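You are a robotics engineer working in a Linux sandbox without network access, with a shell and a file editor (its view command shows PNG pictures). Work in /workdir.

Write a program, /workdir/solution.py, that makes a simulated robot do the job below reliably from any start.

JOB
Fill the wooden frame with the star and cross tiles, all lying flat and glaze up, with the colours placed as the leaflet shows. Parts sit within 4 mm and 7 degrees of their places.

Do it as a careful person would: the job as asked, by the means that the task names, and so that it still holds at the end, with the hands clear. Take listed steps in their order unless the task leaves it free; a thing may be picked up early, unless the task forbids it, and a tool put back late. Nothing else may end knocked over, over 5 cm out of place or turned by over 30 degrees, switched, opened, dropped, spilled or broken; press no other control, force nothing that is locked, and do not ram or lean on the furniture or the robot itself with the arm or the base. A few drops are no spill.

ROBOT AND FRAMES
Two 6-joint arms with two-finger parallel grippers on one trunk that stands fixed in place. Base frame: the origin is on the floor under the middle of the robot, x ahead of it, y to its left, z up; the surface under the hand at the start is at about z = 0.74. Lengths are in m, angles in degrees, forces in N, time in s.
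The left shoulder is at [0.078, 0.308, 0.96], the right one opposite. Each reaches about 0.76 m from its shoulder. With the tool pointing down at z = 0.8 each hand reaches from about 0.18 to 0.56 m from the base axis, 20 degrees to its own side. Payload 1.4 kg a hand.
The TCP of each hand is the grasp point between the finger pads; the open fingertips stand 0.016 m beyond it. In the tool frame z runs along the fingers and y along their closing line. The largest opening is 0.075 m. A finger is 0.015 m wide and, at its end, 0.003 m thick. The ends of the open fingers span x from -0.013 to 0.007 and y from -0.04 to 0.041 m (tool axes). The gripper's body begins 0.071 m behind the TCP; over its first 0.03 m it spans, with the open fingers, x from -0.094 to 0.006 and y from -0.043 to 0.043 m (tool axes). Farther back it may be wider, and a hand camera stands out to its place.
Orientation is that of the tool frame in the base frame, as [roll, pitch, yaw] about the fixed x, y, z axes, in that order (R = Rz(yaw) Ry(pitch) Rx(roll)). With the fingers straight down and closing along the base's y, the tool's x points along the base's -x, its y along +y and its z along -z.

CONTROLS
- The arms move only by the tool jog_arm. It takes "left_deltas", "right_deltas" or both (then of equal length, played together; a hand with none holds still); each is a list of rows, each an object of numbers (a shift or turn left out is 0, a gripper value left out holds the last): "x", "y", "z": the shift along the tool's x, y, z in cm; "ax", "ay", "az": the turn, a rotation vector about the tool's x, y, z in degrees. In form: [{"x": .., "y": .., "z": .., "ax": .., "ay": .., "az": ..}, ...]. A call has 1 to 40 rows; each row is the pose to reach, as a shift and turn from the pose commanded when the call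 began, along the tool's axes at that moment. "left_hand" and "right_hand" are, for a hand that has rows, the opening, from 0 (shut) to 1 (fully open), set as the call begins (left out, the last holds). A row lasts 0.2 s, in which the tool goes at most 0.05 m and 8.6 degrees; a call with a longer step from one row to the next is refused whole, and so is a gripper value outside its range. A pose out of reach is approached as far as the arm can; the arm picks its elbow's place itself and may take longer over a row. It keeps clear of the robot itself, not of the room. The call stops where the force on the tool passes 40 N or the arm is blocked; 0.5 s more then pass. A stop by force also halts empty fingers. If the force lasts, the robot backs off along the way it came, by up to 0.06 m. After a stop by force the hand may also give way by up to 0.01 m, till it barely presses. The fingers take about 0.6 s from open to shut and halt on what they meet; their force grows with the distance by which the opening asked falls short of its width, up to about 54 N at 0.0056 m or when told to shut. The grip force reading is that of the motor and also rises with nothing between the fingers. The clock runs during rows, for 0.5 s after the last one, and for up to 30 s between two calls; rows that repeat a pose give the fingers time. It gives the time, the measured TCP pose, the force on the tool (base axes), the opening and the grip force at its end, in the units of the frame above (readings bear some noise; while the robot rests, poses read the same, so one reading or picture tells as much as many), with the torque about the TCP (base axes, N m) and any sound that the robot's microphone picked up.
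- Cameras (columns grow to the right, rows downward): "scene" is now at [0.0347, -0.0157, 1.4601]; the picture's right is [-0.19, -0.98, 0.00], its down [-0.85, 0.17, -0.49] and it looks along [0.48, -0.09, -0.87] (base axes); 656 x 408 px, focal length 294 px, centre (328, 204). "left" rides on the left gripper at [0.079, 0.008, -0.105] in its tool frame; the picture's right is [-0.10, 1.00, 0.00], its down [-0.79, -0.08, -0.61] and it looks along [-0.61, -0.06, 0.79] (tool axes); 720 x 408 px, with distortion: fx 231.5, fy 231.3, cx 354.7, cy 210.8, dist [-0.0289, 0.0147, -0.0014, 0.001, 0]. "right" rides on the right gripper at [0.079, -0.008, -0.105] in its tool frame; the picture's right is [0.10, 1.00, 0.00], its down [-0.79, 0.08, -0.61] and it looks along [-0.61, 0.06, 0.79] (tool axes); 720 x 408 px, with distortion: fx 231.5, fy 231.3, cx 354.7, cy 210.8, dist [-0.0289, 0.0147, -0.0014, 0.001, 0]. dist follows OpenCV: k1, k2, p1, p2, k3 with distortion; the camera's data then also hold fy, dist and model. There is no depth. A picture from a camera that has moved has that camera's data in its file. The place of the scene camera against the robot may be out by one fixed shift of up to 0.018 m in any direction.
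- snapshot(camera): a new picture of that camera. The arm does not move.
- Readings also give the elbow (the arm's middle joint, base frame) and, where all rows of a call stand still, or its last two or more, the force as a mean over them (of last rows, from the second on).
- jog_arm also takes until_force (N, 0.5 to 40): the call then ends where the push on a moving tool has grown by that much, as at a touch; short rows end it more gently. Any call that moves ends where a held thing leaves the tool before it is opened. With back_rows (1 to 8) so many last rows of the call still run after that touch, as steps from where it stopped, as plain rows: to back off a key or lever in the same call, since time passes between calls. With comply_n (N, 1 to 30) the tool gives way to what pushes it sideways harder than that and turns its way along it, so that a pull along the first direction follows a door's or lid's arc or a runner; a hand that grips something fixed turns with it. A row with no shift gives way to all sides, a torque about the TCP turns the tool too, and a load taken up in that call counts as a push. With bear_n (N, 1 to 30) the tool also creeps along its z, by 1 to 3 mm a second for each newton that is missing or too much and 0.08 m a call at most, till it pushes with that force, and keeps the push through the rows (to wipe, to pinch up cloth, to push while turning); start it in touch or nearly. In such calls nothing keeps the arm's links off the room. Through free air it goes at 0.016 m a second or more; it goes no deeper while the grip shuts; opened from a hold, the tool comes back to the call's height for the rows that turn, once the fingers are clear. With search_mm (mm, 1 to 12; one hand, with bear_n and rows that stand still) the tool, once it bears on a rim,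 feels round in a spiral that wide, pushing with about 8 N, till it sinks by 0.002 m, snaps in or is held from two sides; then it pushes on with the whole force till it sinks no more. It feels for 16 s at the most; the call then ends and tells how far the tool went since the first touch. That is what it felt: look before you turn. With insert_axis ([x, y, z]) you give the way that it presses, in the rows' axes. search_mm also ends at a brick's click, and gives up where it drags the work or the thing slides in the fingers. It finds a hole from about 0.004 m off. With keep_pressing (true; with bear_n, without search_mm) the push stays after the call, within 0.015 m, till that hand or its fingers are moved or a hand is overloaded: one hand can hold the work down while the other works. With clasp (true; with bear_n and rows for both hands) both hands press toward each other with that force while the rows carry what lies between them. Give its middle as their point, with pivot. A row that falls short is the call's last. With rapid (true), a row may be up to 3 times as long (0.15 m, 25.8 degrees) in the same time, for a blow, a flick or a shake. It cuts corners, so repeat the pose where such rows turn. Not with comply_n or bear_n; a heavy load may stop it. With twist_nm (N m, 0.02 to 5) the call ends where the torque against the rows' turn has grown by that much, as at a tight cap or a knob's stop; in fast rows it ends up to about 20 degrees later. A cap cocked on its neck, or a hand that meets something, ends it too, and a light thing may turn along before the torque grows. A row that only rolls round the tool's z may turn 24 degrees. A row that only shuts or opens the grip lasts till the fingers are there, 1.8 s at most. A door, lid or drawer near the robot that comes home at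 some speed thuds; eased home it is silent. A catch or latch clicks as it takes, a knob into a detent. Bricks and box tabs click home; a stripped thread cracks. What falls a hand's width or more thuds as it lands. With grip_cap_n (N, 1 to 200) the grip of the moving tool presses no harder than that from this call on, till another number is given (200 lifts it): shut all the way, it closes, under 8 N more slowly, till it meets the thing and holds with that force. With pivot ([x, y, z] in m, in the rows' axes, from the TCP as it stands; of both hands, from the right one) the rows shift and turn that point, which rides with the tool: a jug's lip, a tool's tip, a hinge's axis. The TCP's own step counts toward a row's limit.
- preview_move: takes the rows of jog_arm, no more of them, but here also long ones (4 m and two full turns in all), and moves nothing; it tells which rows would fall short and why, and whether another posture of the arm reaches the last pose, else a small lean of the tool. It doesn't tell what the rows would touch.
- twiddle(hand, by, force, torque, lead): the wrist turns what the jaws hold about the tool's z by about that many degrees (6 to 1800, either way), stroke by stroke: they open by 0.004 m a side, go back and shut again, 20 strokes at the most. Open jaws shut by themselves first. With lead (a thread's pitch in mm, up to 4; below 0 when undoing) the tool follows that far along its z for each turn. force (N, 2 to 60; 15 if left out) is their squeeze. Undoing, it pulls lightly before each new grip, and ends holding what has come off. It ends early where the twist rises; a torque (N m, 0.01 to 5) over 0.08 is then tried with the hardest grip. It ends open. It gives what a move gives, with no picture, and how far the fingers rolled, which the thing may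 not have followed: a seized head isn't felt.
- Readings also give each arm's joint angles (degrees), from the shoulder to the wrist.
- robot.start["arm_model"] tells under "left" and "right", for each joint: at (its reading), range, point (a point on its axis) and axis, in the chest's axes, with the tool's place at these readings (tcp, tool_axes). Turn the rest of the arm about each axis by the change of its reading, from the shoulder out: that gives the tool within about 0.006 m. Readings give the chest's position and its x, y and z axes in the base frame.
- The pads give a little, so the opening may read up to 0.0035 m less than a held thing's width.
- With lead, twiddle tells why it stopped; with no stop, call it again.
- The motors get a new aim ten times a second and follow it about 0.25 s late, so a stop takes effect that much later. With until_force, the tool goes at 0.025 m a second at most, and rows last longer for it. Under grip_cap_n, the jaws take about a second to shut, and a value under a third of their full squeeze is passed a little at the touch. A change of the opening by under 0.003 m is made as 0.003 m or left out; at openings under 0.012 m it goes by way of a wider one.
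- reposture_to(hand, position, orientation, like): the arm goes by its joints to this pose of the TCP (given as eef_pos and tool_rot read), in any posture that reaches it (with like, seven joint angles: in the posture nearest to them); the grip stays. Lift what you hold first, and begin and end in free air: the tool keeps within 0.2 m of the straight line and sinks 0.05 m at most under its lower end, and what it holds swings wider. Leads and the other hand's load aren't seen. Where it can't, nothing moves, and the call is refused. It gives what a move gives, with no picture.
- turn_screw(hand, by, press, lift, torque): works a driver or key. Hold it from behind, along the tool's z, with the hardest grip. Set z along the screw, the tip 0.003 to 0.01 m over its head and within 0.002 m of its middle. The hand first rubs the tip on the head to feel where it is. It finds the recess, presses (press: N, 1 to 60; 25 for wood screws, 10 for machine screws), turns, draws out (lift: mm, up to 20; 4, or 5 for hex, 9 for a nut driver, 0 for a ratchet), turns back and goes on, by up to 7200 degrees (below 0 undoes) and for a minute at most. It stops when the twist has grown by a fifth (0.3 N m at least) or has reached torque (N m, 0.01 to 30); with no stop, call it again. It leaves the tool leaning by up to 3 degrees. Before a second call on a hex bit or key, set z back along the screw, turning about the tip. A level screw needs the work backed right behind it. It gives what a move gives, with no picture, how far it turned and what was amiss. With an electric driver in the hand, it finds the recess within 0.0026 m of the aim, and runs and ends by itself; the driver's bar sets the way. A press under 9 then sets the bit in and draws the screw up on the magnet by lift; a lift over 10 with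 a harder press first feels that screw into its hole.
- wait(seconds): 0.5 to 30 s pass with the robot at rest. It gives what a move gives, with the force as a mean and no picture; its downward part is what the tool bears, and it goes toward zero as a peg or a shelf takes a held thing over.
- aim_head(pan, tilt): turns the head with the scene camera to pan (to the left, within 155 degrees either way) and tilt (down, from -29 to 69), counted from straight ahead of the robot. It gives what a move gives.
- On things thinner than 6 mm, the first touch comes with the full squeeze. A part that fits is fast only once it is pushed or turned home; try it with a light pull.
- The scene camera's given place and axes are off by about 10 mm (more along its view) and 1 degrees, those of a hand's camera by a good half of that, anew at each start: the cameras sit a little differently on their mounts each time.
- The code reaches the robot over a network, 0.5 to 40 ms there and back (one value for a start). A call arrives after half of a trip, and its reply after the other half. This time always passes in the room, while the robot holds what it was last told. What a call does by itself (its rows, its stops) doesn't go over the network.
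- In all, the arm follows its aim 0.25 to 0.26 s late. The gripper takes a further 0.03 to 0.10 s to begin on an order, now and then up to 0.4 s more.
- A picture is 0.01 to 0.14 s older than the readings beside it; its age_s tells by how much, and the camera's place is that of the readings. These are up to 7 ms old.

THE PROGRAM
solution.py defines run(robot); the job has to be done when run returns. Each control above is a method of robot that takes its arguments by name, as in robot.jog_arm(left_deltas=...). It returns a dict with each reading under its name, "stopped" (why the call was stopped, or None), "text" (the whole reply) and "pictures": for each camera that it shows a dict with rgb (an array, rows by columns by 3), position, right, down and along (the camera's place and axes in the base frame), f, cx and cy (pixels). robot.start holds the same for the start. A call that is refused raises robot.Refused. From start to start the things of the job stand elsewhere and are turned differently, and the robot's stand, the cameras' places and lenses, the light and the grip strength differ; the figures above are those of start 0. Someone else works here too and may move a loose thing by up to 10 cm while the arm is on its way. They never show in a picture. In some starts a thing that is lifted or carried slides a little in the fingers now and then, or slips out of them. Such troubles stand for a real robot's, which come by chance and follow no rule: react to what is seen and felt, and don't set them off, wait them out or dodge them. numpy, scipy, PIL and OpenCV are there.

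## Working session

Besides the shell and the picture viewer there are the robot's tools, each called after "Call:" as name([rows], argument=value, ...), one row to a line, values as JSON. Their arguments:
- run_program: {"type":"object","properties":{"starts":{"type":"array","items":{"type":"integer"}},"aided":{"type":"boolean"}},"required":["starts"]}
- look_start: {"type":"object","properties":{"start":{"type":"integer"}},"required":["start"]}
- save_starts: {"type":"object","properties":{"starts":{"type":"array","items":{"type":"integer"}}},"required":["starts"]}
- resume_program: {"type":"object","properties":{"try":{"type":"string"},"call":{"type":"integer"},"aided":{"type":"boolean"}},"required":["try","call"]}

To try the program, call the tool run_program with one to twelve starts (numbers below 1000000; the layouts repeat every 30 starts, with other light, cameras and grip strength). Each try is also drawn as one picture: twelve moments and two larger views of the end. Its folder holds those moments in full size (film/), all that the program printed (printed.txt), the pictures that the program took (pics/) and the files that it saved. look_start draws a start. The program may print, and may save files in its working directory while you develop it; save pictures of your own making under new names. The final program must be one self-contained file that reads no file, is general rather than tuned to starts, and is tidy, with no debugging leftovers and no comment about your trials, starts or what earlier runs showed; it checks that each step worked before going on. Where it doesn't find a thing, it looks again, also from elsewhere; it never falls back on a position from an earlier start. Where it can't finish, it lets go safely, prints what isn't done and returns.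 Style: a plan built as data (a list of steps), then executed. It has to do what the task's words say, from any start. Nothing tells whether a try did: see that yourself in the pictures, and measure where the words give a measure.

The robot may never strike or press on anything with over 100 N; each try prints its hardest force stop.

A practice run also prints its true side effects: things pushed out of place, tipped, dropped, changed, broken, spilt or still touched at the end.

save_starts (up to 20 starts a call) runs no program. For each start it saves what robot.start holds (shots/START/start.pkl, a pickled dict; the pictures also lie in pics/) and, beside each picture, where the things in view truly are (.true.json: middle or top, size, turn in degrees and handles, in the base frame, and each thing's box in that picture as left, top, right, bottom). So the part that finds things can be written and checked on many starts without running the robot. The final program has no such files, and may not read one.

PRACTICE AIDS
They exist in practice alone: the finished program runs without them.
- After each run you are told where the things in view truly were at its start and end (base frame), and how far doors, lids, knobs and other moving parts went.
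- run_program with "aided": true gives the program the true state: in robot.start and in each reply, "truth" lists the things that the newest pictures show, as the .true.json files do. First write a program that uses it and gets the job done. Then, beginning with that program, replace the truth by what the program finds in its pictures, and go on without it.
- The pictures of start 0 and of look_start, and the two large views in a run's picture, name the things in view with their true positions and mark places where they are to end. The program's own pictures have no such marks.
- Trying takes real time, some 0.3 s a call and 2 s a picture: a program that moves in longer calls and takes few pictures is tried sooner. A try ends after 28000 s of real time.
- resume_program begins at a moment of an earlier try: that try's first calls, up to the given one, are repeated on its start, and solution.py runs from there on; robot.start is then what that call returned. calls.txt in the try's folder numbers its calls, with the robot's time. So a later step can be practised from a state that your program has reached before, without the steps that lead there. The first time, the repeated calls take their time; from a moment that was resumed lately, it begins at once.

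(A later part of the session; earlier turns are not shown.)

```bash
cd /workdir; cat src/b_vision.py
```

```text
# ---------------------------------------------------------------- pictures

class View:
    """A picture, its camera, and a mask of the pixels that the hand covers."""

    def __init__(self, picture):
        self.image = np.asarray(picture["rgb"], np.float32)
        self.focus = np.array([picture["f"], picture.get("fy", picture["f"])])
        self.centre = np.array([picture["cx"], picture["cy"]])
        self.distortion = picture.get("dist", np.zeros(5))
        axes = np.transpose([picture["right"], picture["down"], picture["along"]])
        self.pose = rigid(Rotation.from_matrix(axes).as_matrix(), picture["position"])
        self.free = np.ones(self.image.shape[:2], np.float32)

    def project(self, points):
        """Pixels of points that are given in the camera's axes."""
        depth = np.maximum(points[..., 2], 0.01)
        x, y = np.clip(points[..., 0] / depth, -3, 3), np.clip(points[..., 1] / depth, -3, 3)
        k1, k2, p1, p2, k3 = self.distortion
        r2 = x * x + y * y
        k = 1 + r2 * (k1 + r2 * (k2 + r2 * k3))
        bent = [x * k + 2 * p1 * x * y + p2 * (r2 + 2 * x * x), y * k + p1 * (r2 + 2 * y * y) + 2 * p2 * x * y]
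        return np.stack(bent, -1) * self.focus + self.centre

    def pixels(self, points):
        return self.project(apply(inv(self.pose), points))

    def colours(self, pixels):
        return cv2.remap(self.image, pixels.astype(np.float32), None, cv2.INTER_CUBIC, borderMode=cv2.BORDER_REPLICATE)

    def shows(self, pixels):
        return cv2.remap(self.free, pixels.astype(np.float32), None, cv2.INTER_LINEAR) > 0.99

    def cover(self, points, margin):
        """Masks the convex hull of points that are given in the camera's axes."""
        hull = cv2.convexHull(self.project(points).round().astype(np.int32))
        cv2.fillConvexPoly(self.free, hull, 0)
        cv2.polylines(self.free, [hull], True, 0, 2 * margin)


def ground_grid(middle, reach, cell, z):
    """Points of a level plane, indexed by x and y."""
    steps = [np.arange(-r, r + cell / 2, cell) for r in np.broadcast_to(reach, 2)]
    x, y = np.meshgrid(middle[0] + steps[0], middle[1] + steps[1], indexing="ij")
    return np.stack([x, y, np.full_like(x, z)], -1)


def search(view, edges, grid, yaws, count):
    """The best poses of a part lying flat in the grid's plane, by the directions of the edges seen there."""
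    cell = grid[1, 0, 0] - grid[0, 0, 0]
    pixels = view.pixels(grid)
    top = cv2.GaussianBlur(view.colours(pixels), (0, 0), 0.8)
    dx, dy = np.gradient(top, axis=(0, 1)) / (cv2.blur(top.mean(2), (9, 9))[..., None] + 25)
    field = ((dx + 1j * dy) ** 2).sum(2) / ((dx * dx + dy * dy).sum(2) + 0.04 ** 2) * view.shows(pixels)
    field = np.dstack([field.real, field.imag]).astype(np.float32)
    half = int(norm(edges[:, :2], axis=1).max() / cell) + 2
    field = np.pad(field, ((half, half), (half, half), (0, 0)))
    best, best_yaw = np.zeros(grid.shape[:2]), np.zeros(grid.shape[:2])
    for yaw in yaws:
        cells = (apply(turn("z", yaw), edges[:, :3])[:, :2] / cell).round().astype(int) + half
        doubled = 2 * (np.arctan2(edges[:, 4], edges[:, 3]) + yaw + np.pi / 2)
        template = np.zeros((2 * half + 1, 2 * half + 1, 2), np.float32)
        np.add.at(template, tuple(cells.T), np.c_[np.cos(doubled), np.sin(doubled)] / len(edges))
        score = cv2.matchTemplate(field, template, cv2.TM_CCORR)
        best_yaw[score > best], best = yaw, np.maximum(score, best)
    peaks = np.argwhere((best >= cv2.dilate(best, np.ones((7, 7)))) & (best > 0.2))
    peaks = sorted(map(tuple, peaks), key=lambda at: -best[at])[:count]
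    return [planar(*grid[at][:2], best_yaw[at], grid[at][2]) for at in peaks]


def all_yaws(kind, step=5 * DEG):
    return np.arange(0, SYMMETRY[kind], step)


def saturate(value, half):
    return value ** 2 / (value ** 2 + half ** 2)


def edge_offsets(view, edges, pixels, along, width):
    """The three likeliest edges across each sample within width pixels: their offsets and their qualities."""
    steps = np.arange(-width - 1.5, width + 1.6, 0.5)
    line = pixels[:, None] + steps[None, :, None] * (along[:, None, ::-1] * [-1, 1])
    profile = np.maximum(sum(view.colours(line + k * along[:, None]) for k in (-1, 0, 1)) / 3, 0) + 10
    slope = norm(profile[:, 4:] - profile[:, :-4] + profile[:, 3:-1] - profile[:, 1:-3], axis=2)
    before, at, after = slope[:, :-2], slope[:, 1:-1], slope[:, 2:]
    offsets = steps[3:-3] + 0.25 * (before - after) / np.minimum(before - 2 * at + after, -1e-9)
    change = np.log(profile[:, :-6] / profile[:, 6:])
    hue, tint, crease = change - change.mean(2, keepdims=True), edges[:, None, 6:9], edges[:, 9:10]
    glare = np.clip((profile[:, :-6].min(2) - 170) / 40, 0, 1) * (tint.sum(2) > -1)
    contrast = np.maximum((change * tint).sum(2), np.maximum(glare * change.mean(2), 0))
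    fitting = np.where(crease, 1 - 0.7 * saturate(norm(hue, axis=2), 0.1), saturate(contrast, 0.04))
    quality = saturate(norm(change, axis=2), 0.12) * np.where(tint.any(2), fitting, 1) * ((at > before) & (at >= after))
    best = np.argsort(-quality, 1)[:, :3]
    quality, offsets = np.take_along_axis(quality, best, 1), np.take_along_axis(offsets, best, 1)
    return np.where(quality > 0, offsets, 0), quality


@dataclass
class Fit:
    pose: np.ndarray        # of the part, in the camera's axes
    amounts: np.ndarray     # of the free motions
    spread: np.ndarray      # their covariance
    score: float            # mean quality of the edges found, 0 to 1
    seen: float             # share of the samples that is in sight


FINE, WIDE = (4, 2.5, 2), (12, 8, 5, 3, 2, 2)


def fit(view, edges, pose, freedom, widths, start=None, play=None):
    """Fits edge samples to the picture, from the part's pose in the camera's axes.

    The columns of freedom are the motions (in the part's axes) that are expected as one standard deviation.
    Play gives further such motions, of single samples; their amounts come first.
    """
    play = np.zeros((len(edges), 3, 0)) if play is None else play
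    inner = play.shape[2]
    amounts = np.r_[np.zeros(inner), np.zeros(freedom.shape[1]) if start is None else start]
    for width in widths:
        now = pose @ twist(freedom @ amounts[inner:])
        points = apply(now, edges[:, :3] + play @ amounts[:inner])
        pixels = view.project(points)
        shown = view.shows(pixels[None])[0]
        used = shown & ((edges[:, 9] == 0) | (width < 5))
        if (shown & (edges[:, 9] == 0)).sum() < 12:
            return Fit(now, amounts, np.eye(len(amounts)), 0.0, 0.0)
        rows, points, pixels = edges[used], points[used], pixels[used]
        along = view.project(points + 0.1 * MM * rows[:, 3:6] @ now[:3, :3].T) - pixels
        along /= norm(along, axis=1)[:, None] + 1e-12
        across = along[:, ::-1] * [-1, 1] * view.focus / points[:, 2:]
        pull = np.c_[across, -(across * points[:, :2]).sum(1) / points[:, 2]] @ now[:3, :3]
        jacobian = np.c_[np.einsum("ni,nik->nk", pull, play[used]), np.c_[pull, np.cross(rows[:, :3], pull)] @ freedom]
        offsets, quality = edge_offsets(view, rows, pixels, along, width)
        step = np.zeros(len(amounts))
        for blur in np.geomspace(width / 2, max(width / 5, 0.7), 5):
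            match = quality * np.exp(-0.5 * ((offsets - (jacobian @ step)[:, None]) / blur) ** 2)
            weights = match / (match.sum(1, keepdims=True) + 0.15) / max(blur, 0.8) ** 2
            information = jacobian.T @ (jacobian * weights.sum(1)[:, None]) + np.eye(len(amounts))
            step = np.linalg.solve(information, jacobian.T @ (weights * offsets).sum(1) - amounts)
        amounts = amounts + step
    score = np.average(match.max(1), weights=1 - 0.7 * rows[:, 9])
    return Fit(pose @ twist(freedom @ amounts[inner:]), amounts, inv(information), score, shown.mean())


def merit(found):
    return found.score * min(1.0, found.seen + 0.4) - 0.002 * found.amounts[-12:] @ found.amounts[-12:]


def best_fit(view, edges, pose, freedom, tries, enough=0.75, play=None):
    """The best of several fits that begin at scattered poses."""
    scatter = np.random.default_rng(0).normal(size=(tries, freedom.shape[1]))
    best = fit(view, edges, pose, freedom, FINE, None, play)
    for start in [None, *scatter]:
        best = max(best, fit(view, edges, pose, freedom, WIDE, start, play), key=merit)
        if merit(best) > enough:
            break
    return best


def glaze(view, kind, pose):
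    """The colour of a tile at a pose in the camera's axes: "unclear" under glare, None if no such glaze is there."""
    def logs(points):
        pixels = view.project(apply(pose, points))[None]
        return np.log(np.maximum(view.colours(pixels)[0], 0) + 5), view.shows(pixels)[0]

    if kind != "star":
        edges = tile_shape(kind, "teal").samples
        colours, shown = logs(edges[:, :3] - 2 * MM * np.cross(edges[:, 3:6], (0, 0, 1)))
        return "teal" if shown.any() and np.percentile(colours[shown] @ [-1, 0.5, 0.5], 70) > 0.33 else None
    spots = DIAMONDS.mean(1)
    (ink, shown), (ground, also) = logs(spots), logs(1.4 * apply(turn("z", np.pi / 8), spots))
    ink, ground = ink[shown & also], ground[shown & also]
    if len(ink) < 3 or abs(contrast := np.median((ink - ground).mean(1))) < 0.05:
        return None
    warmth = np.mean((ink + ground) @ [0.5, 0.5, -1])
    if contrast > 0.2 and warmth < 0.1:
        return "blue"
    if contrast < -0.3 and not -0.25 < warmth < 0.55:
        return "yellow" if warmth > 0 else "white"
    return "unclear"


def loose(x=0.0, y=0.0, z=0.0, tilt=0.0, yaw=0.0):
    """Freedom of a part, in millimetres and degrees."""
    return np.diag([x * MM, y * MM, z * MM, tilt * DEG, tilt * DEG, yaw * DEG])


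def play_of(edges, tiles, spread):
    """How the samples of a frame move when each of the tiles in it shifts along x or y, or turns."""
    play = np.zeros((len(edges), 3, len(tiles), 3))
    for k, tile in enumerate(tiles):
        own = edges[:, 10] == FIXED_PARTS + k
        play[own, :, k, :2] = spread * np.eye(3, 2)
        play[own, :, k, 2] = np.cross((0, 0, spread / S), edges[own, :3] - tile.pose[:3, 3])
    return play.reshape(len(edges), 3, -1)
```

```bash
cd /workdir; cat src/c_arm.py src/d_plan.py
```

```text
# ---------------------------------------------------------------- the arms

SHOULDER = {"left": np.array([0.06, 0.3, 0.96]), "right": np.array([0.06, -0.3, 0.96])}
UPPER_ARM, FOREARM, WRIST = 0.264, (0.245, 0.06), 0.074
HAND = np.array([0.044, 0, 0.1663])
DOWN = turn("y", np.pi)
JOINT_LOW = np.array([-120, -80, 34, -83, 20, -112]) * DEG
JOINT_HIGH = np.array([120, 110, 165, 83, 160, 112]) * DEG
FRICTION = np.array([0.42, 1.5, 0.55, 0.52, 0.72, 0.6]) * DEG      # by how much each joint trails its command
FAST, SLOW, CREEP = 36 * MM, 8 * MM, 3 * MM                         # steps from row to row
PLATFORM = 0.165                                                    # the hand has to stay ahead of this x
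FULL_OPENING = 75 * MM
FINGERTIP = np.array([0, 0, 14.8 * MM])

# One finger in the tool's axes, y counted from its pad: its sections at the tip, at the knee and at the root.
FINGER = np.array([[(6.14, 2.33, 13.54), (6.14, 0, 13.54), (-6.59, 0, 15.11), (-6.59, 2.3, 15.11)],
                   [(7.16, 6.51, -14.44), (7.16, 0, -14.44), (-27.1, 0, -14.44), (-27.1, 5, -14.44)],
                   [(7.86, 24.5, -59.0), (7.86, 0, -59.0), (-57.9, 0, -59.0), (-57.9, 10, -59.0)]]) * MM
HAND_OUTLINE = np.array([(0.1, 0.03, -0.11), (0.1, -0.03, -0.11), (-0.095, 0.045, -0.09), (-0.095, -0.045, -0.09)])
HAND_BODY = np.vstack([raised(rectangle(8 * MM, 62 * MM), z) for z in (-61 * MM, -90 * MM)])


def fingers(opening):
    return [(FINGER + [0, opening / 2, 0]) * [1, side, 1] for side in (1, -1)]


def finger_edges(opening):
    lines = []
    for tip, knee, root in fingers(opening):
        lines += [(tip[0], knee[0]), (knee[0], (knee[0] + 2 * root[0]) / 3), (tip[2], (knee[2] + root[2]) / 2),
                  (tip[1], tip[2])]
    return along_lines(*zip(*lines), 2 * MM)


def hand_pose(x, y, z, yaw, tilt):
    """The tool pose with the fingertips at x, y, z; with a tilt above 0 they point ahead."""
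    return planar(x, y, yaw, z) @ turn("y", -tilt) @ DOWN @ shift(*-FINGERTIP)


def forward(side, q):
    upper = shift(*SHOULDER[side]) @ turn("z", q[0]) @ shift(x=0.02) @ turn("y", q[1]) @ shift(z=UPPER_ARM)
    fore = turn("y", q[2] - np.pi / 2) @ shift(x=FOREARM[0], z=FOREARM[1]) @ turn("y", q[3] - np.pi / 2)
    return upper @ fore @ shift(z=-WRIST) @ turn("x", np.pi / 2 - q[4]) @ turn("z", -q[5]) @ DOWN @ shift(*HAND)


def backward(side, pose):
    """The joint angles for a tool pose; beyond reach they are those of the straight arm."""
    x, y, z = apply(pose, -HAND) - SHOULDER[side]
    swing = np.arctan2(y, x)
    hand = turn("z", -swing) @ pose @ DOWN
    roll, pitch = np.arcsin(hand[1, 2]), np.arctan2(hand[0, 2], hand[2, 2])
    spin = heading(turn("x", roll) @ turn("y", -pitch) @ hand)
    out, up = np.hypot(x, y) - 0.02 + WRIST * np.sin(pitch), z + WRIST * np.cos(pitch)
    fore = norm(FOREARM)
    span = np.clip(np.hypot(out, up), 0.05, UPPER_ARM + fore - 1e-6)
    shoulder = np.pi / 2 - np.arctan2(up, out) - np.arccos((UPPER_ARM ** 2 + span ** 2 - fore ** 2) / (2 * UPPER_ARM * span))
    elbow = np.pi + np.arctan2(*FOREARM[::-1]) - np.arccos((UPPER_ARM ** 2 + fore ** 2 - span ** 2) / (2 * UPPER_ARM * fore))
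    return np.array([swing, shoulder, elbow, np.pi + pitch - shoulder - elbow, np.pi / 2 + roll, -spin])


def carried(pose, motions):
    """Motions (columns of shift and turn) in the axes that pose maps to."""
    turns = pose[:3, :3] @ motions[3:]
    return np.vstack([pose[:3, :3] @ motions[:3] + np.cross(pose[:3, 3], turns.T).T, turns])


def between(a, b, step, swing):
    """Poses on the straight way from a to b, with b."""
    motion = untwist(inv(a) @ b)
    count = int(max(norm(motion[:3]) / step, norm(motion[3:]) / swing)) + 1
    return [a @ twist(motion * k / count) for k in range(1, count + 1)]


def paced(side, orders, pace):
    """Tool poses through joint angles, slowing down toward the end: the faster the arm goes, the more it strays."""
    rows, left = [orders[-1]], 0.0
    for earlier in orders[-2::-1]:
        motion = untwist(inv(forward(side, earlier)) @ forward(side, rows[-1]))
        gap = max(norm(motion[:3]), 0.3 * norm(motion[3:]))
        while gap > 0:
            step = min(pace, 0.45 * left + pace / 4)
            step = gap if gap < 1.3 * step else step
            rows.append(rows[-1] + (earlier - rows[-1]) * step / gap)
            gap, left = gap - step, left + step
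    return [forward(side, q) for q in rows[-2::-1]]


class Arm:
    """One arm with its camera. It learns its joints' friction and the error of their readings as it works."""

    def __init__(self, robot, side):
        self.robot, self.side = robot, side
        self.friction = FRICTION
        self.bias = np.zeros(6)                             # the lead that the command needs besides, as for a load
        self.error = np.zeros(6)                            # true joint angles less those read
        self.doubt = np.diag(np.array([0.3, 2, 2, 2.5, 2.5, 0.3]) * DEG) ** 2
        self.base = np.eye(4)                               # the shift that makes both arms agree on places
        self.mounts = []                                    # the camera's place on the tool, as the robot gives it
        self.camera = None                                  # and as found from the fingers
        self.note(robot.start)
        self.synchronise()

    @property
    def tool(self):
        return self.base @ forward(self.side, self.joints + self.error)

    def angles(self, pose):
        """The joint angles, as they will read, for a true tool pose."""
        return backward(self.side, inv(self.base) @ pose) - self.error

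    def strain(self, pose):
        """How awkward a tool pose is to work in; infinite where it is out of reach."""
        if apply(pose, HAND_OUTLINE)[:, 0].min() < PLATFORM + self.base[0, 3]:
            return np.inf
        room = np.inf
        for height in (0, 50 * MM):
            q = self.angles(lifted(pose, height))
            if (room := min(room, (q - JOINT_LOW).min(), (JOINT_HIGH - q).min())) < 0:
                return np.inf
        return (12 * DEG / (room + 4 * DEG)) ** 2 + 0.3 * q[5] ** 2

    def note(self, reply):
        turned = Rotation.from_euler("xyz", reply[self.side + "_tool_rot"], degrees=True)
        self.read = rigid(turned.as_matrix(), reply[self.side + "_eef_pos"])
        self.joints = backward(self.side, self.read)
        self.opening = reply[self.side + "_opening"]

    def synchronise(self):
        """Makes the commanded pose, which rows count from, a known one."""
        self.aim = self.read
        angles = Rotation.from_matrix(self.aim[:3, :3]).as_euler("xyz", degrees=True)
        self.note(self.robot.reposture_to(hand=self.side, position=self.aim[:3, 3].tolist(), orientation=angles.tolist()))

    def motions(self):
        """The tool's motion, in its own axes, for each joint."""
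        q, back = self.joints + self.error, inv(self.tool) @ self.base
        return np.transpose([untwist(back @ forward(self.side, q + 1e-5 * one)) / 1e-5 for one in np.eye(6)])

    def command(self, poses, opening=None):
        rows = []
        for last, pose in zip([self.aim, *poses], poses):
            rows += between(last, pose, 0.048, 8.4 * DEG)
        for first in range(0, len(rows), 40):
            motions = [untwist(inv(self.aim) @ row) * np.repeat([100, 1 / DEG], 3) for row in rows[first:first + 40]]
            order = {self.side + "_deltas": [dict(zip(("x", "y", "z", "ax", "ay", "az"), m.tolist())) for m in motions]}
            if opening is not None:
                order[self.side + "_hand"] = float(np.clip(opening / FULL_OPENING, 0, 1))
            reply = self.robot.jog_arm(**order)
            self.note(reply)
            self.aim = rows[first:first + 40][-1]
            if reply["stopped"] or "out of reach" in reply["text"]:
                self.synchronise()
                return False
        return True

    def follow(self, path, pace, opening=None, rest=2, learn=True):
        """Runs through joint angles (as read), each joint's command leading by its friction."""
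        start = reached = self.joints
        if pace == FAST:
            self.bias, learn = self.bias / 2, False
        orders, way = [backward(self.side, self.aim)], np.zeros(6)
        hold = np.maximum(self.friction - 0.6 * DEG, 0)
        idle = np.clip(orders[0] - start - self.bias, -hold, hold)
        for q in path:
            moving = abs(q - reached) > 0.03 * DEG
            way = np.where(moving, np.sign(q - reached), way)
            lead = self.bias + np.where(way, way * self.friction, idle)
            if len(orders) == 1 and pace < FAST:
                orders.append(reached + lead)
            reached = np.where(moving, q, reached)
            orders.append(reached + lead)
        done = self.command(paced(self.side, orders, pace) + [forward(self.side, orders[-1])] * rest, opening)
        moved = self.joints - start
        self.doubt = self.doubt + np.diag(np.minimum(abs(moved), 0.2 * DEG) + 0.015 * abs(moved) + 0.03 * DEG) ** 2
        if done and learn and rest:
            way = np.where(way, way, np.sign(moved) * (abs(moved) > 0.15 * DEG))
            surprise = abs(way) * (orders[-1] - self.joints - self.bias - way * self.friction)
            self.bias = np.clip(self.bias + 0.5 * surprise, -2 * DEG, 2 * DEG)
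            self.friction = np.clip(self.friction + 0.06 * way * surprise, 0.6 * FRICTION, 1.5 * FRICTION)
        return done

    def go(self, *goals, pace=FAST, **options):
        """Takes the tool along straight lines through the goals."""
        poses = []
        for last, goal in zip([self.tool, *goals], goals):
            poses += between(last, goal, 0.04, 7.5 * DEG)
        return self.follow([np.clip(self.angles(pose), JOINT_LOW - 3 * DEG, JOINT_HIGH + 2 * DEG) for pose in poses], pace, **options)

    def nudge(self, goal, point, slack, **options):
        """A small move of a point of the tool, made by as few of the heavy joints as the slack in height allows."""
        here = shift(*apply(self.tool, point))
        wanted = untwist(inv(here) @ goal @ inv(self.tool) @ here)
        motions = carried(inv(here) @ self.tool, self.motions())
        weights = 1 / np.array([0.2 * MM, 0.2 * MM, slack, 1.2 * DEG, 1.2 * DEG, 0.3 * DEG])
        for joints in ([3, 4, 5], [0, 3, 4, 5], [1, 3, 4, 5], [0, 1, 3, 4, 5], [0, 1, 2, 3, 4, 5]):
            step = np.zeros(6)
            step[joints] = np.linalg.lstsq(motions[:, joints] * weights[:, None], wanted * weights, rcond=None)[0]
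            if abs((motions @ step - wanted) * weights).max() < 1:
                break
        return self.follow([self.joints + step], CREEP if norm(wanted[:3]) < 20 * MM else SLOW, **options)

    def haul(self, goal):
        """Moves the tool against a load, keeping the lead that its command has now."""
        lead = backward(self.side, self.aim) - self.joints
        path = [self.angles(pose) + lead for pose in between(self.tool, goal, 0.02, 5 * DEG)]
        self.command([forward(self.side, q) for q in path + path[-1:] * 2])
        self.doubt = self.doubt + np.eye(6) * (0.5 * DEG) ** 2

    def grip(self, opening):
        """Sets the fingers, with the arm at rest."""
        self.command([self.aim] * 4, opening)

    def relax(self):
        """Takes the push out of the command."""
        self.follow([self.joints], SLOW, rest=3, learn=False)

    def picture(self):
        view = View(self.robot.snapshot(camera=self.side)["pictures"][self.side])
        self.mounts.append(untwist(inv(self.read) @ view.pose))
        self.given = twist(np.median(self.mounts, 0))
        self.joints = backward(self.side, view.pose @ inv(self.given))
        return view

    def calibrate(self):
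        """Finds the camera's true place on the hand from the fingers' outline; tells whether that worked."""
        freedom, scores = np.diag([4 * MM, 4 * MM, 6 * MM, 0.4 * DEG, 0.4 * DEG, 0.4 * DEG]), []
        for opening in (45 * MM, FULL_OPENING):
            self.grip(opening)
            view = self.picture()
            camera = self.camera if scores else self.given
            found = best_fit(view, finger_edges(self.opening), inv(camera), carried(camera, freedom), 40, 0.85)
            self.camera, freedom = inv(found.pose), freedom @ np.linalg.cholesky(found.spread)
            scores.append(found.score)
        return min(scores) > 0.65

    def look(self):
        view = self.picture()
        view.pose = self.tool @ self.camera
        for finger in fingers(self.opening):
            for part in (finger[:2], finger[1:]):
                view.cover(apply(inv(self.camera), part.reshape(-1, 3)), 2)
        view.cover(apply(inv(self.camera), HAND_BODY), 4)
        return view

    def freedom(self, pose, own):
        """What a part at this pose may seem to do: its own freedom, and the doubt about the arm."""
        return np.hstack([own, -carried(inv(pose) @ self.tool, self.motions() @ np.linalg.cholesky(self.doubt))])

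    def accept(self, view, found):
        """Takes over what a fit tells about the arm, and gives the part's pose."""
        root = np.linalg.cholesky(self.doubt)
        self.error = self.error + root @ found.amounts[-6:]
        self.doubt = root @ found.spread[-6:, -6:] @ root.T
        view.pose = self.tool @ self.camera
        return view.pose @ found.pose


# ---------------------------------------------------------------- choosing grips and places

GRIP_DEPTH = 4.5 * MM
PAD_LIP = 2.3 * MM      # the fingers touch things this far below their outline
TILTS = np.arange(0, 41, 5) * DEG

# Where the fingertips take each kind of tile (x, y and heading in its axes), its width there, the grip's drawback and
# its steepest tilt: tilted fingers ride up out of a notch.
GRIPS = {"star": [(planar(0, 0, (22.5 + 45 * k) * DEG), 55 * MM, 0, 40 * DEG) for k in range(8)],
         "cross": [(planar(0, 0, (45 + 90 * k) * DEG), 45 * MM, 0, 20 * DEG) for k in range(4)]
         + [(turn("z", 90 * k * DEG) @ shift(-19 * MM), 18 * MM, 1.5, 40 * DEG) for k in range(4)],
         "half": [(planar(15.9 * MM, 0, yaw * DEG), 31 * MM, 0, 40 * DEG) for yaw in (90, -90)]
         + [(planar(19.5 * MM, 0, yaw * DEG), 18 * MM, drawback, 40 * DEG) for yaw, drawback in ((0, 0.5), (180, 4))]}


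def grip_pose(tilt):
    """The tool pose whose pads reach GRIP_DEPTH below the origin and are centred on it at its height."""
    pose = hand_pose(0, 0, 0, 0, tilt)
    tip, knee = apply(pose, FINGER[0, 1:3]), apply(pose, FINGER[1, 1:3])
    sunk = tip[:, 2].min() + GRIP_DEPTH
    section = tip + (knee - tip) * ((sunk - tip[:, 2]) / (knee - tip)[:, 2])[:, None]
    return shift(-section[:, 0].mean(), 0, -sunk) @ pose


@cache
def fingertips(opening, margin):
    """Points on the ends of both fingers, grown by a margin."""
    points = []
    for side in (1, -1):
        for share in (0, 0.15, 0.3, 0.5):
            section = (1 - share) * FINGER[0] + share * FINGER[1] + margin * np.array([(1, 1, 0), (1, 0, 0), (-1, 0, 0), (-1, 1, 0)])
            section = (section + [0, opening / 2, 0]) * [1, side, 1]
            points += [section, around(section, 3 * MM)[:, :3]]
    return np.vstack(points)


def headroom(obstacles, pose, opening, margin):
    """How far the fingers can sink from a tool pose before they meet an obstacle."""
    points = apply(pose, fingertips(round(opening, 3), margin))
    return (points[:, 2] - obstacles.heights(points)[:, 0]).min() - PAD_LIP


@dataclass
class Grasp:
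    arm: Arm
    pose: np.ndarray        # of the tool, in the tile's axes
    tilt: float
    width: float            # of the tile between the pads
    opening: float          # with which the fingers come down
    cost: float


@cache
def all_grasps(arms, kind):
    return [Grasp(arm, place @ grip_pose(tilt), tilt, width, width + 20 * MM, drawback + ((tilt - 8 * DEG) / (25 * DEG)) ** 2)
            for arm in arms for place, width, drawback, steepest in GRIPS[kind] for tilt in TILTS if tilt < steepest + DEG]


def pickups(arms, tile, obstacles):
    """The grasps that reach a tile with the fingers clear of its neighbours."""
    for grasp in all_grasps(arms, tile.kind):
        pose = tile.pose @ grasp.pose
        cost = grasp.cost + grasp.arm.strain(pose)
        for spare, margin, drawback in ((20, 4, 0), (14, 3, 0.5), (9, 2, 2), (6, 1, 6), (4, 0, 12)) if cost < np.inf else ():
            opening = grasp.width + spare * MM
            if min(headroom(obstacles, pose, gap, margin * MM) for gap in (opening, grasp.width + 3 * MM)) > 0:
                yield replace(grasp, opening=opening, cost=cost + drawback)
                break


def insertion(grasp, kind, frame, slot):
    """The cost of setting a tile into a slot with a grasp, and the best of the tile's like turns for that."""
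    turned = [slot @ turn("z", spin) for spin in np.arange(0, 6.2, SYMMETRY[kind])]
    costs = [2 * grasp.arm.strain(frame @ pose @ grasp.pose) for pose in turned]
    return min(costs) + (grasp.tilt / (11 * DEG)) ** 2, turned[np.argmin(costs)]


def snug(slot, empty):
    """Where a tile is best left: a little off its slot, away from the neighbouring slots that are still empty."""
    away = sum((slot[:3, 3] - other[:3, 3] for other in empty if apart(slot, other) < 1.5 * S), np.zeros(3))
    return shift(*1.1 * MM * away / max(norm(away), MM)) @ slot


def distances(free, cell):
    """How far each cell is from the nearest one that is not free; below 0 within those."""
    outside, inside = (cv2.distanceTransform(np.pad(cells.astype(np.uint8), 1), cv2.DIST_L2, 5) for cells in (free, ~free))
    return (outside - inside)[1:-1, 1:-1] * cell


def leeway(shape, kind, slot):
    """The small shift from its slot at which a tile has the most room to come down."""
    room = distances(shape.map < RIM - MM, shape.CELL)
    outline = apply(slot, around(OUTLINE[kind], 1.5 * MM)[:, :3])
    shifts = ground_grid((0, 0), 2.5 * MM, 0.25 * MM, 0).reshape(-1, 3)
    tight = np.maximum(3 * MM - shape.sample(room, outline + shifts[:, None], 0), 0)
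    return shifts[np.argmin((tight ** 2).mean(1) + 0.03 * (shifts ** 2).sum(1))]


class Cloth:
    """The free part of the table, as the scene camera shows it, in the frame's axes."""
    CELL = 4 * MM

    def __init__(self, view, frame):
        self.frame = frame
        self.grid = ground_grid((0.48, 0), (0.36, 0.68), self.CELL, TABLE)
        pixels = view.pixels(self.grid)
        colours = np.log(np.maximum(cv2.blur(view.colours(pixels), (3, 3)), 0) + 10)
        beside = (abs(apply(inv(frame), self.grid)[..., :2]) - OUTER).max(2)
        colours -= np.median(colours[(beside > 0.01) & (beside < 0.03)], 0)
        shown = view.shows(pixels)
        bare = shown & (colours.std(2) < 0.04) & (colours.mean(2) > -0.7)
        view.cover(apply(inv(view.pose) @ frame, np.vstack([raised(rectangle(*OUTER), z) for z in (0, TABLE - FRAME_TOP)])), 3)
        self.bare, self.bare_without_frame = (distances(cv2.medianBlur(free.astype(np.uint8), 3) > 0, self.CELL)
                                              for free in (bare, bare | shown & ~view.shows(pixels)))

    def room(self, layer, points):
        cells = ((apply(self.frame, points) - self.grid[0, 0])[:, :2] / self.CELL).round().astype(int)
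        return layer[tuple(np.clip(cells, 0, np.array(layer.shape) - 1).T)]


def awkwardness(frame):
    """How far a pose of the frame is from that in which both arms work best."""
    return ((frame[0, 3] - 0.34) / 0.025) ** 2 + (frame[1, 3] / 0.06) ** 2 + ((heading(frame) + 8 * DEG) / (18 * DEG)) ** 2


def wall_grips(shape):
    """Tool poses, in the frame's axes, that pinch a wall where no tile is in the way; each with its drawback."""
    x, y = np.add(OUTER, INNER) / 2
    places = [planar(side * x, k * S, np.pi / 2) for side in (1, -1) for k in (0, 1, -1)]
    places += [planar(k * S / 2, side * y, 0) for side in (1, -1) for k in (0, -1)]
    grips = [(place @ planar(0, 0, yaw, RIM - MM) @ grip_pose(tilt), (tilt / (20 * DEG)) ** 2 + (place[1, 3] / (40 * MM)) ** 2)
             for place in places for yaw in (0, np.pi) for tilt in TILTS]
    return [grip for grip in grips if headroom(shape, grip[0], 36 * MM, MM) > 0]


def drag_path(start, goal):
    """Poses of the frame on its way to a goal; it leaves the gap between the trays before it moves sideways."""
    (dx, dy), swing = goal[:2, 3] - start[:2, 3], heading(goal) - heading(start)
    return [planar(start[0, 3] + dx * t, start[1, 3] + dy * t ** 3, heading(start) + swing * min(1, 1.5 * t), FRAME_TOP)
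            for t in (0.2, 0.45, 0.7, 0.85, 1)]


def work_place(cloth):
    """The handiest pose to which the frame can be slid over bare cloth."""
    frame, rim = cloth.frame, around(raised(rectangle(*OUTER)), 15 * MM)[:, :3]

    def cost(goal):
        rooms = [cloth.room(cloth.bare_without_frame, apply(inv(frame) @ pose, rim)).min() for pose in drag_path(frame, goal)]
        return awkwardness(goal) + (np.maximum(14 * MM - np.array(rooms), 0) ** 2).sum() / (7 * MM) ** 2

    return min((planar(x, frame[1, 3] + y, yaw * DEG, FRAME_TOP) for x in np.arange(0.325, 0.44, 0.015)
                for y in np.arange(-0.14, 0.141, 0.01) for yaw in (-16, -8, 0, 8)), key=cost)
```

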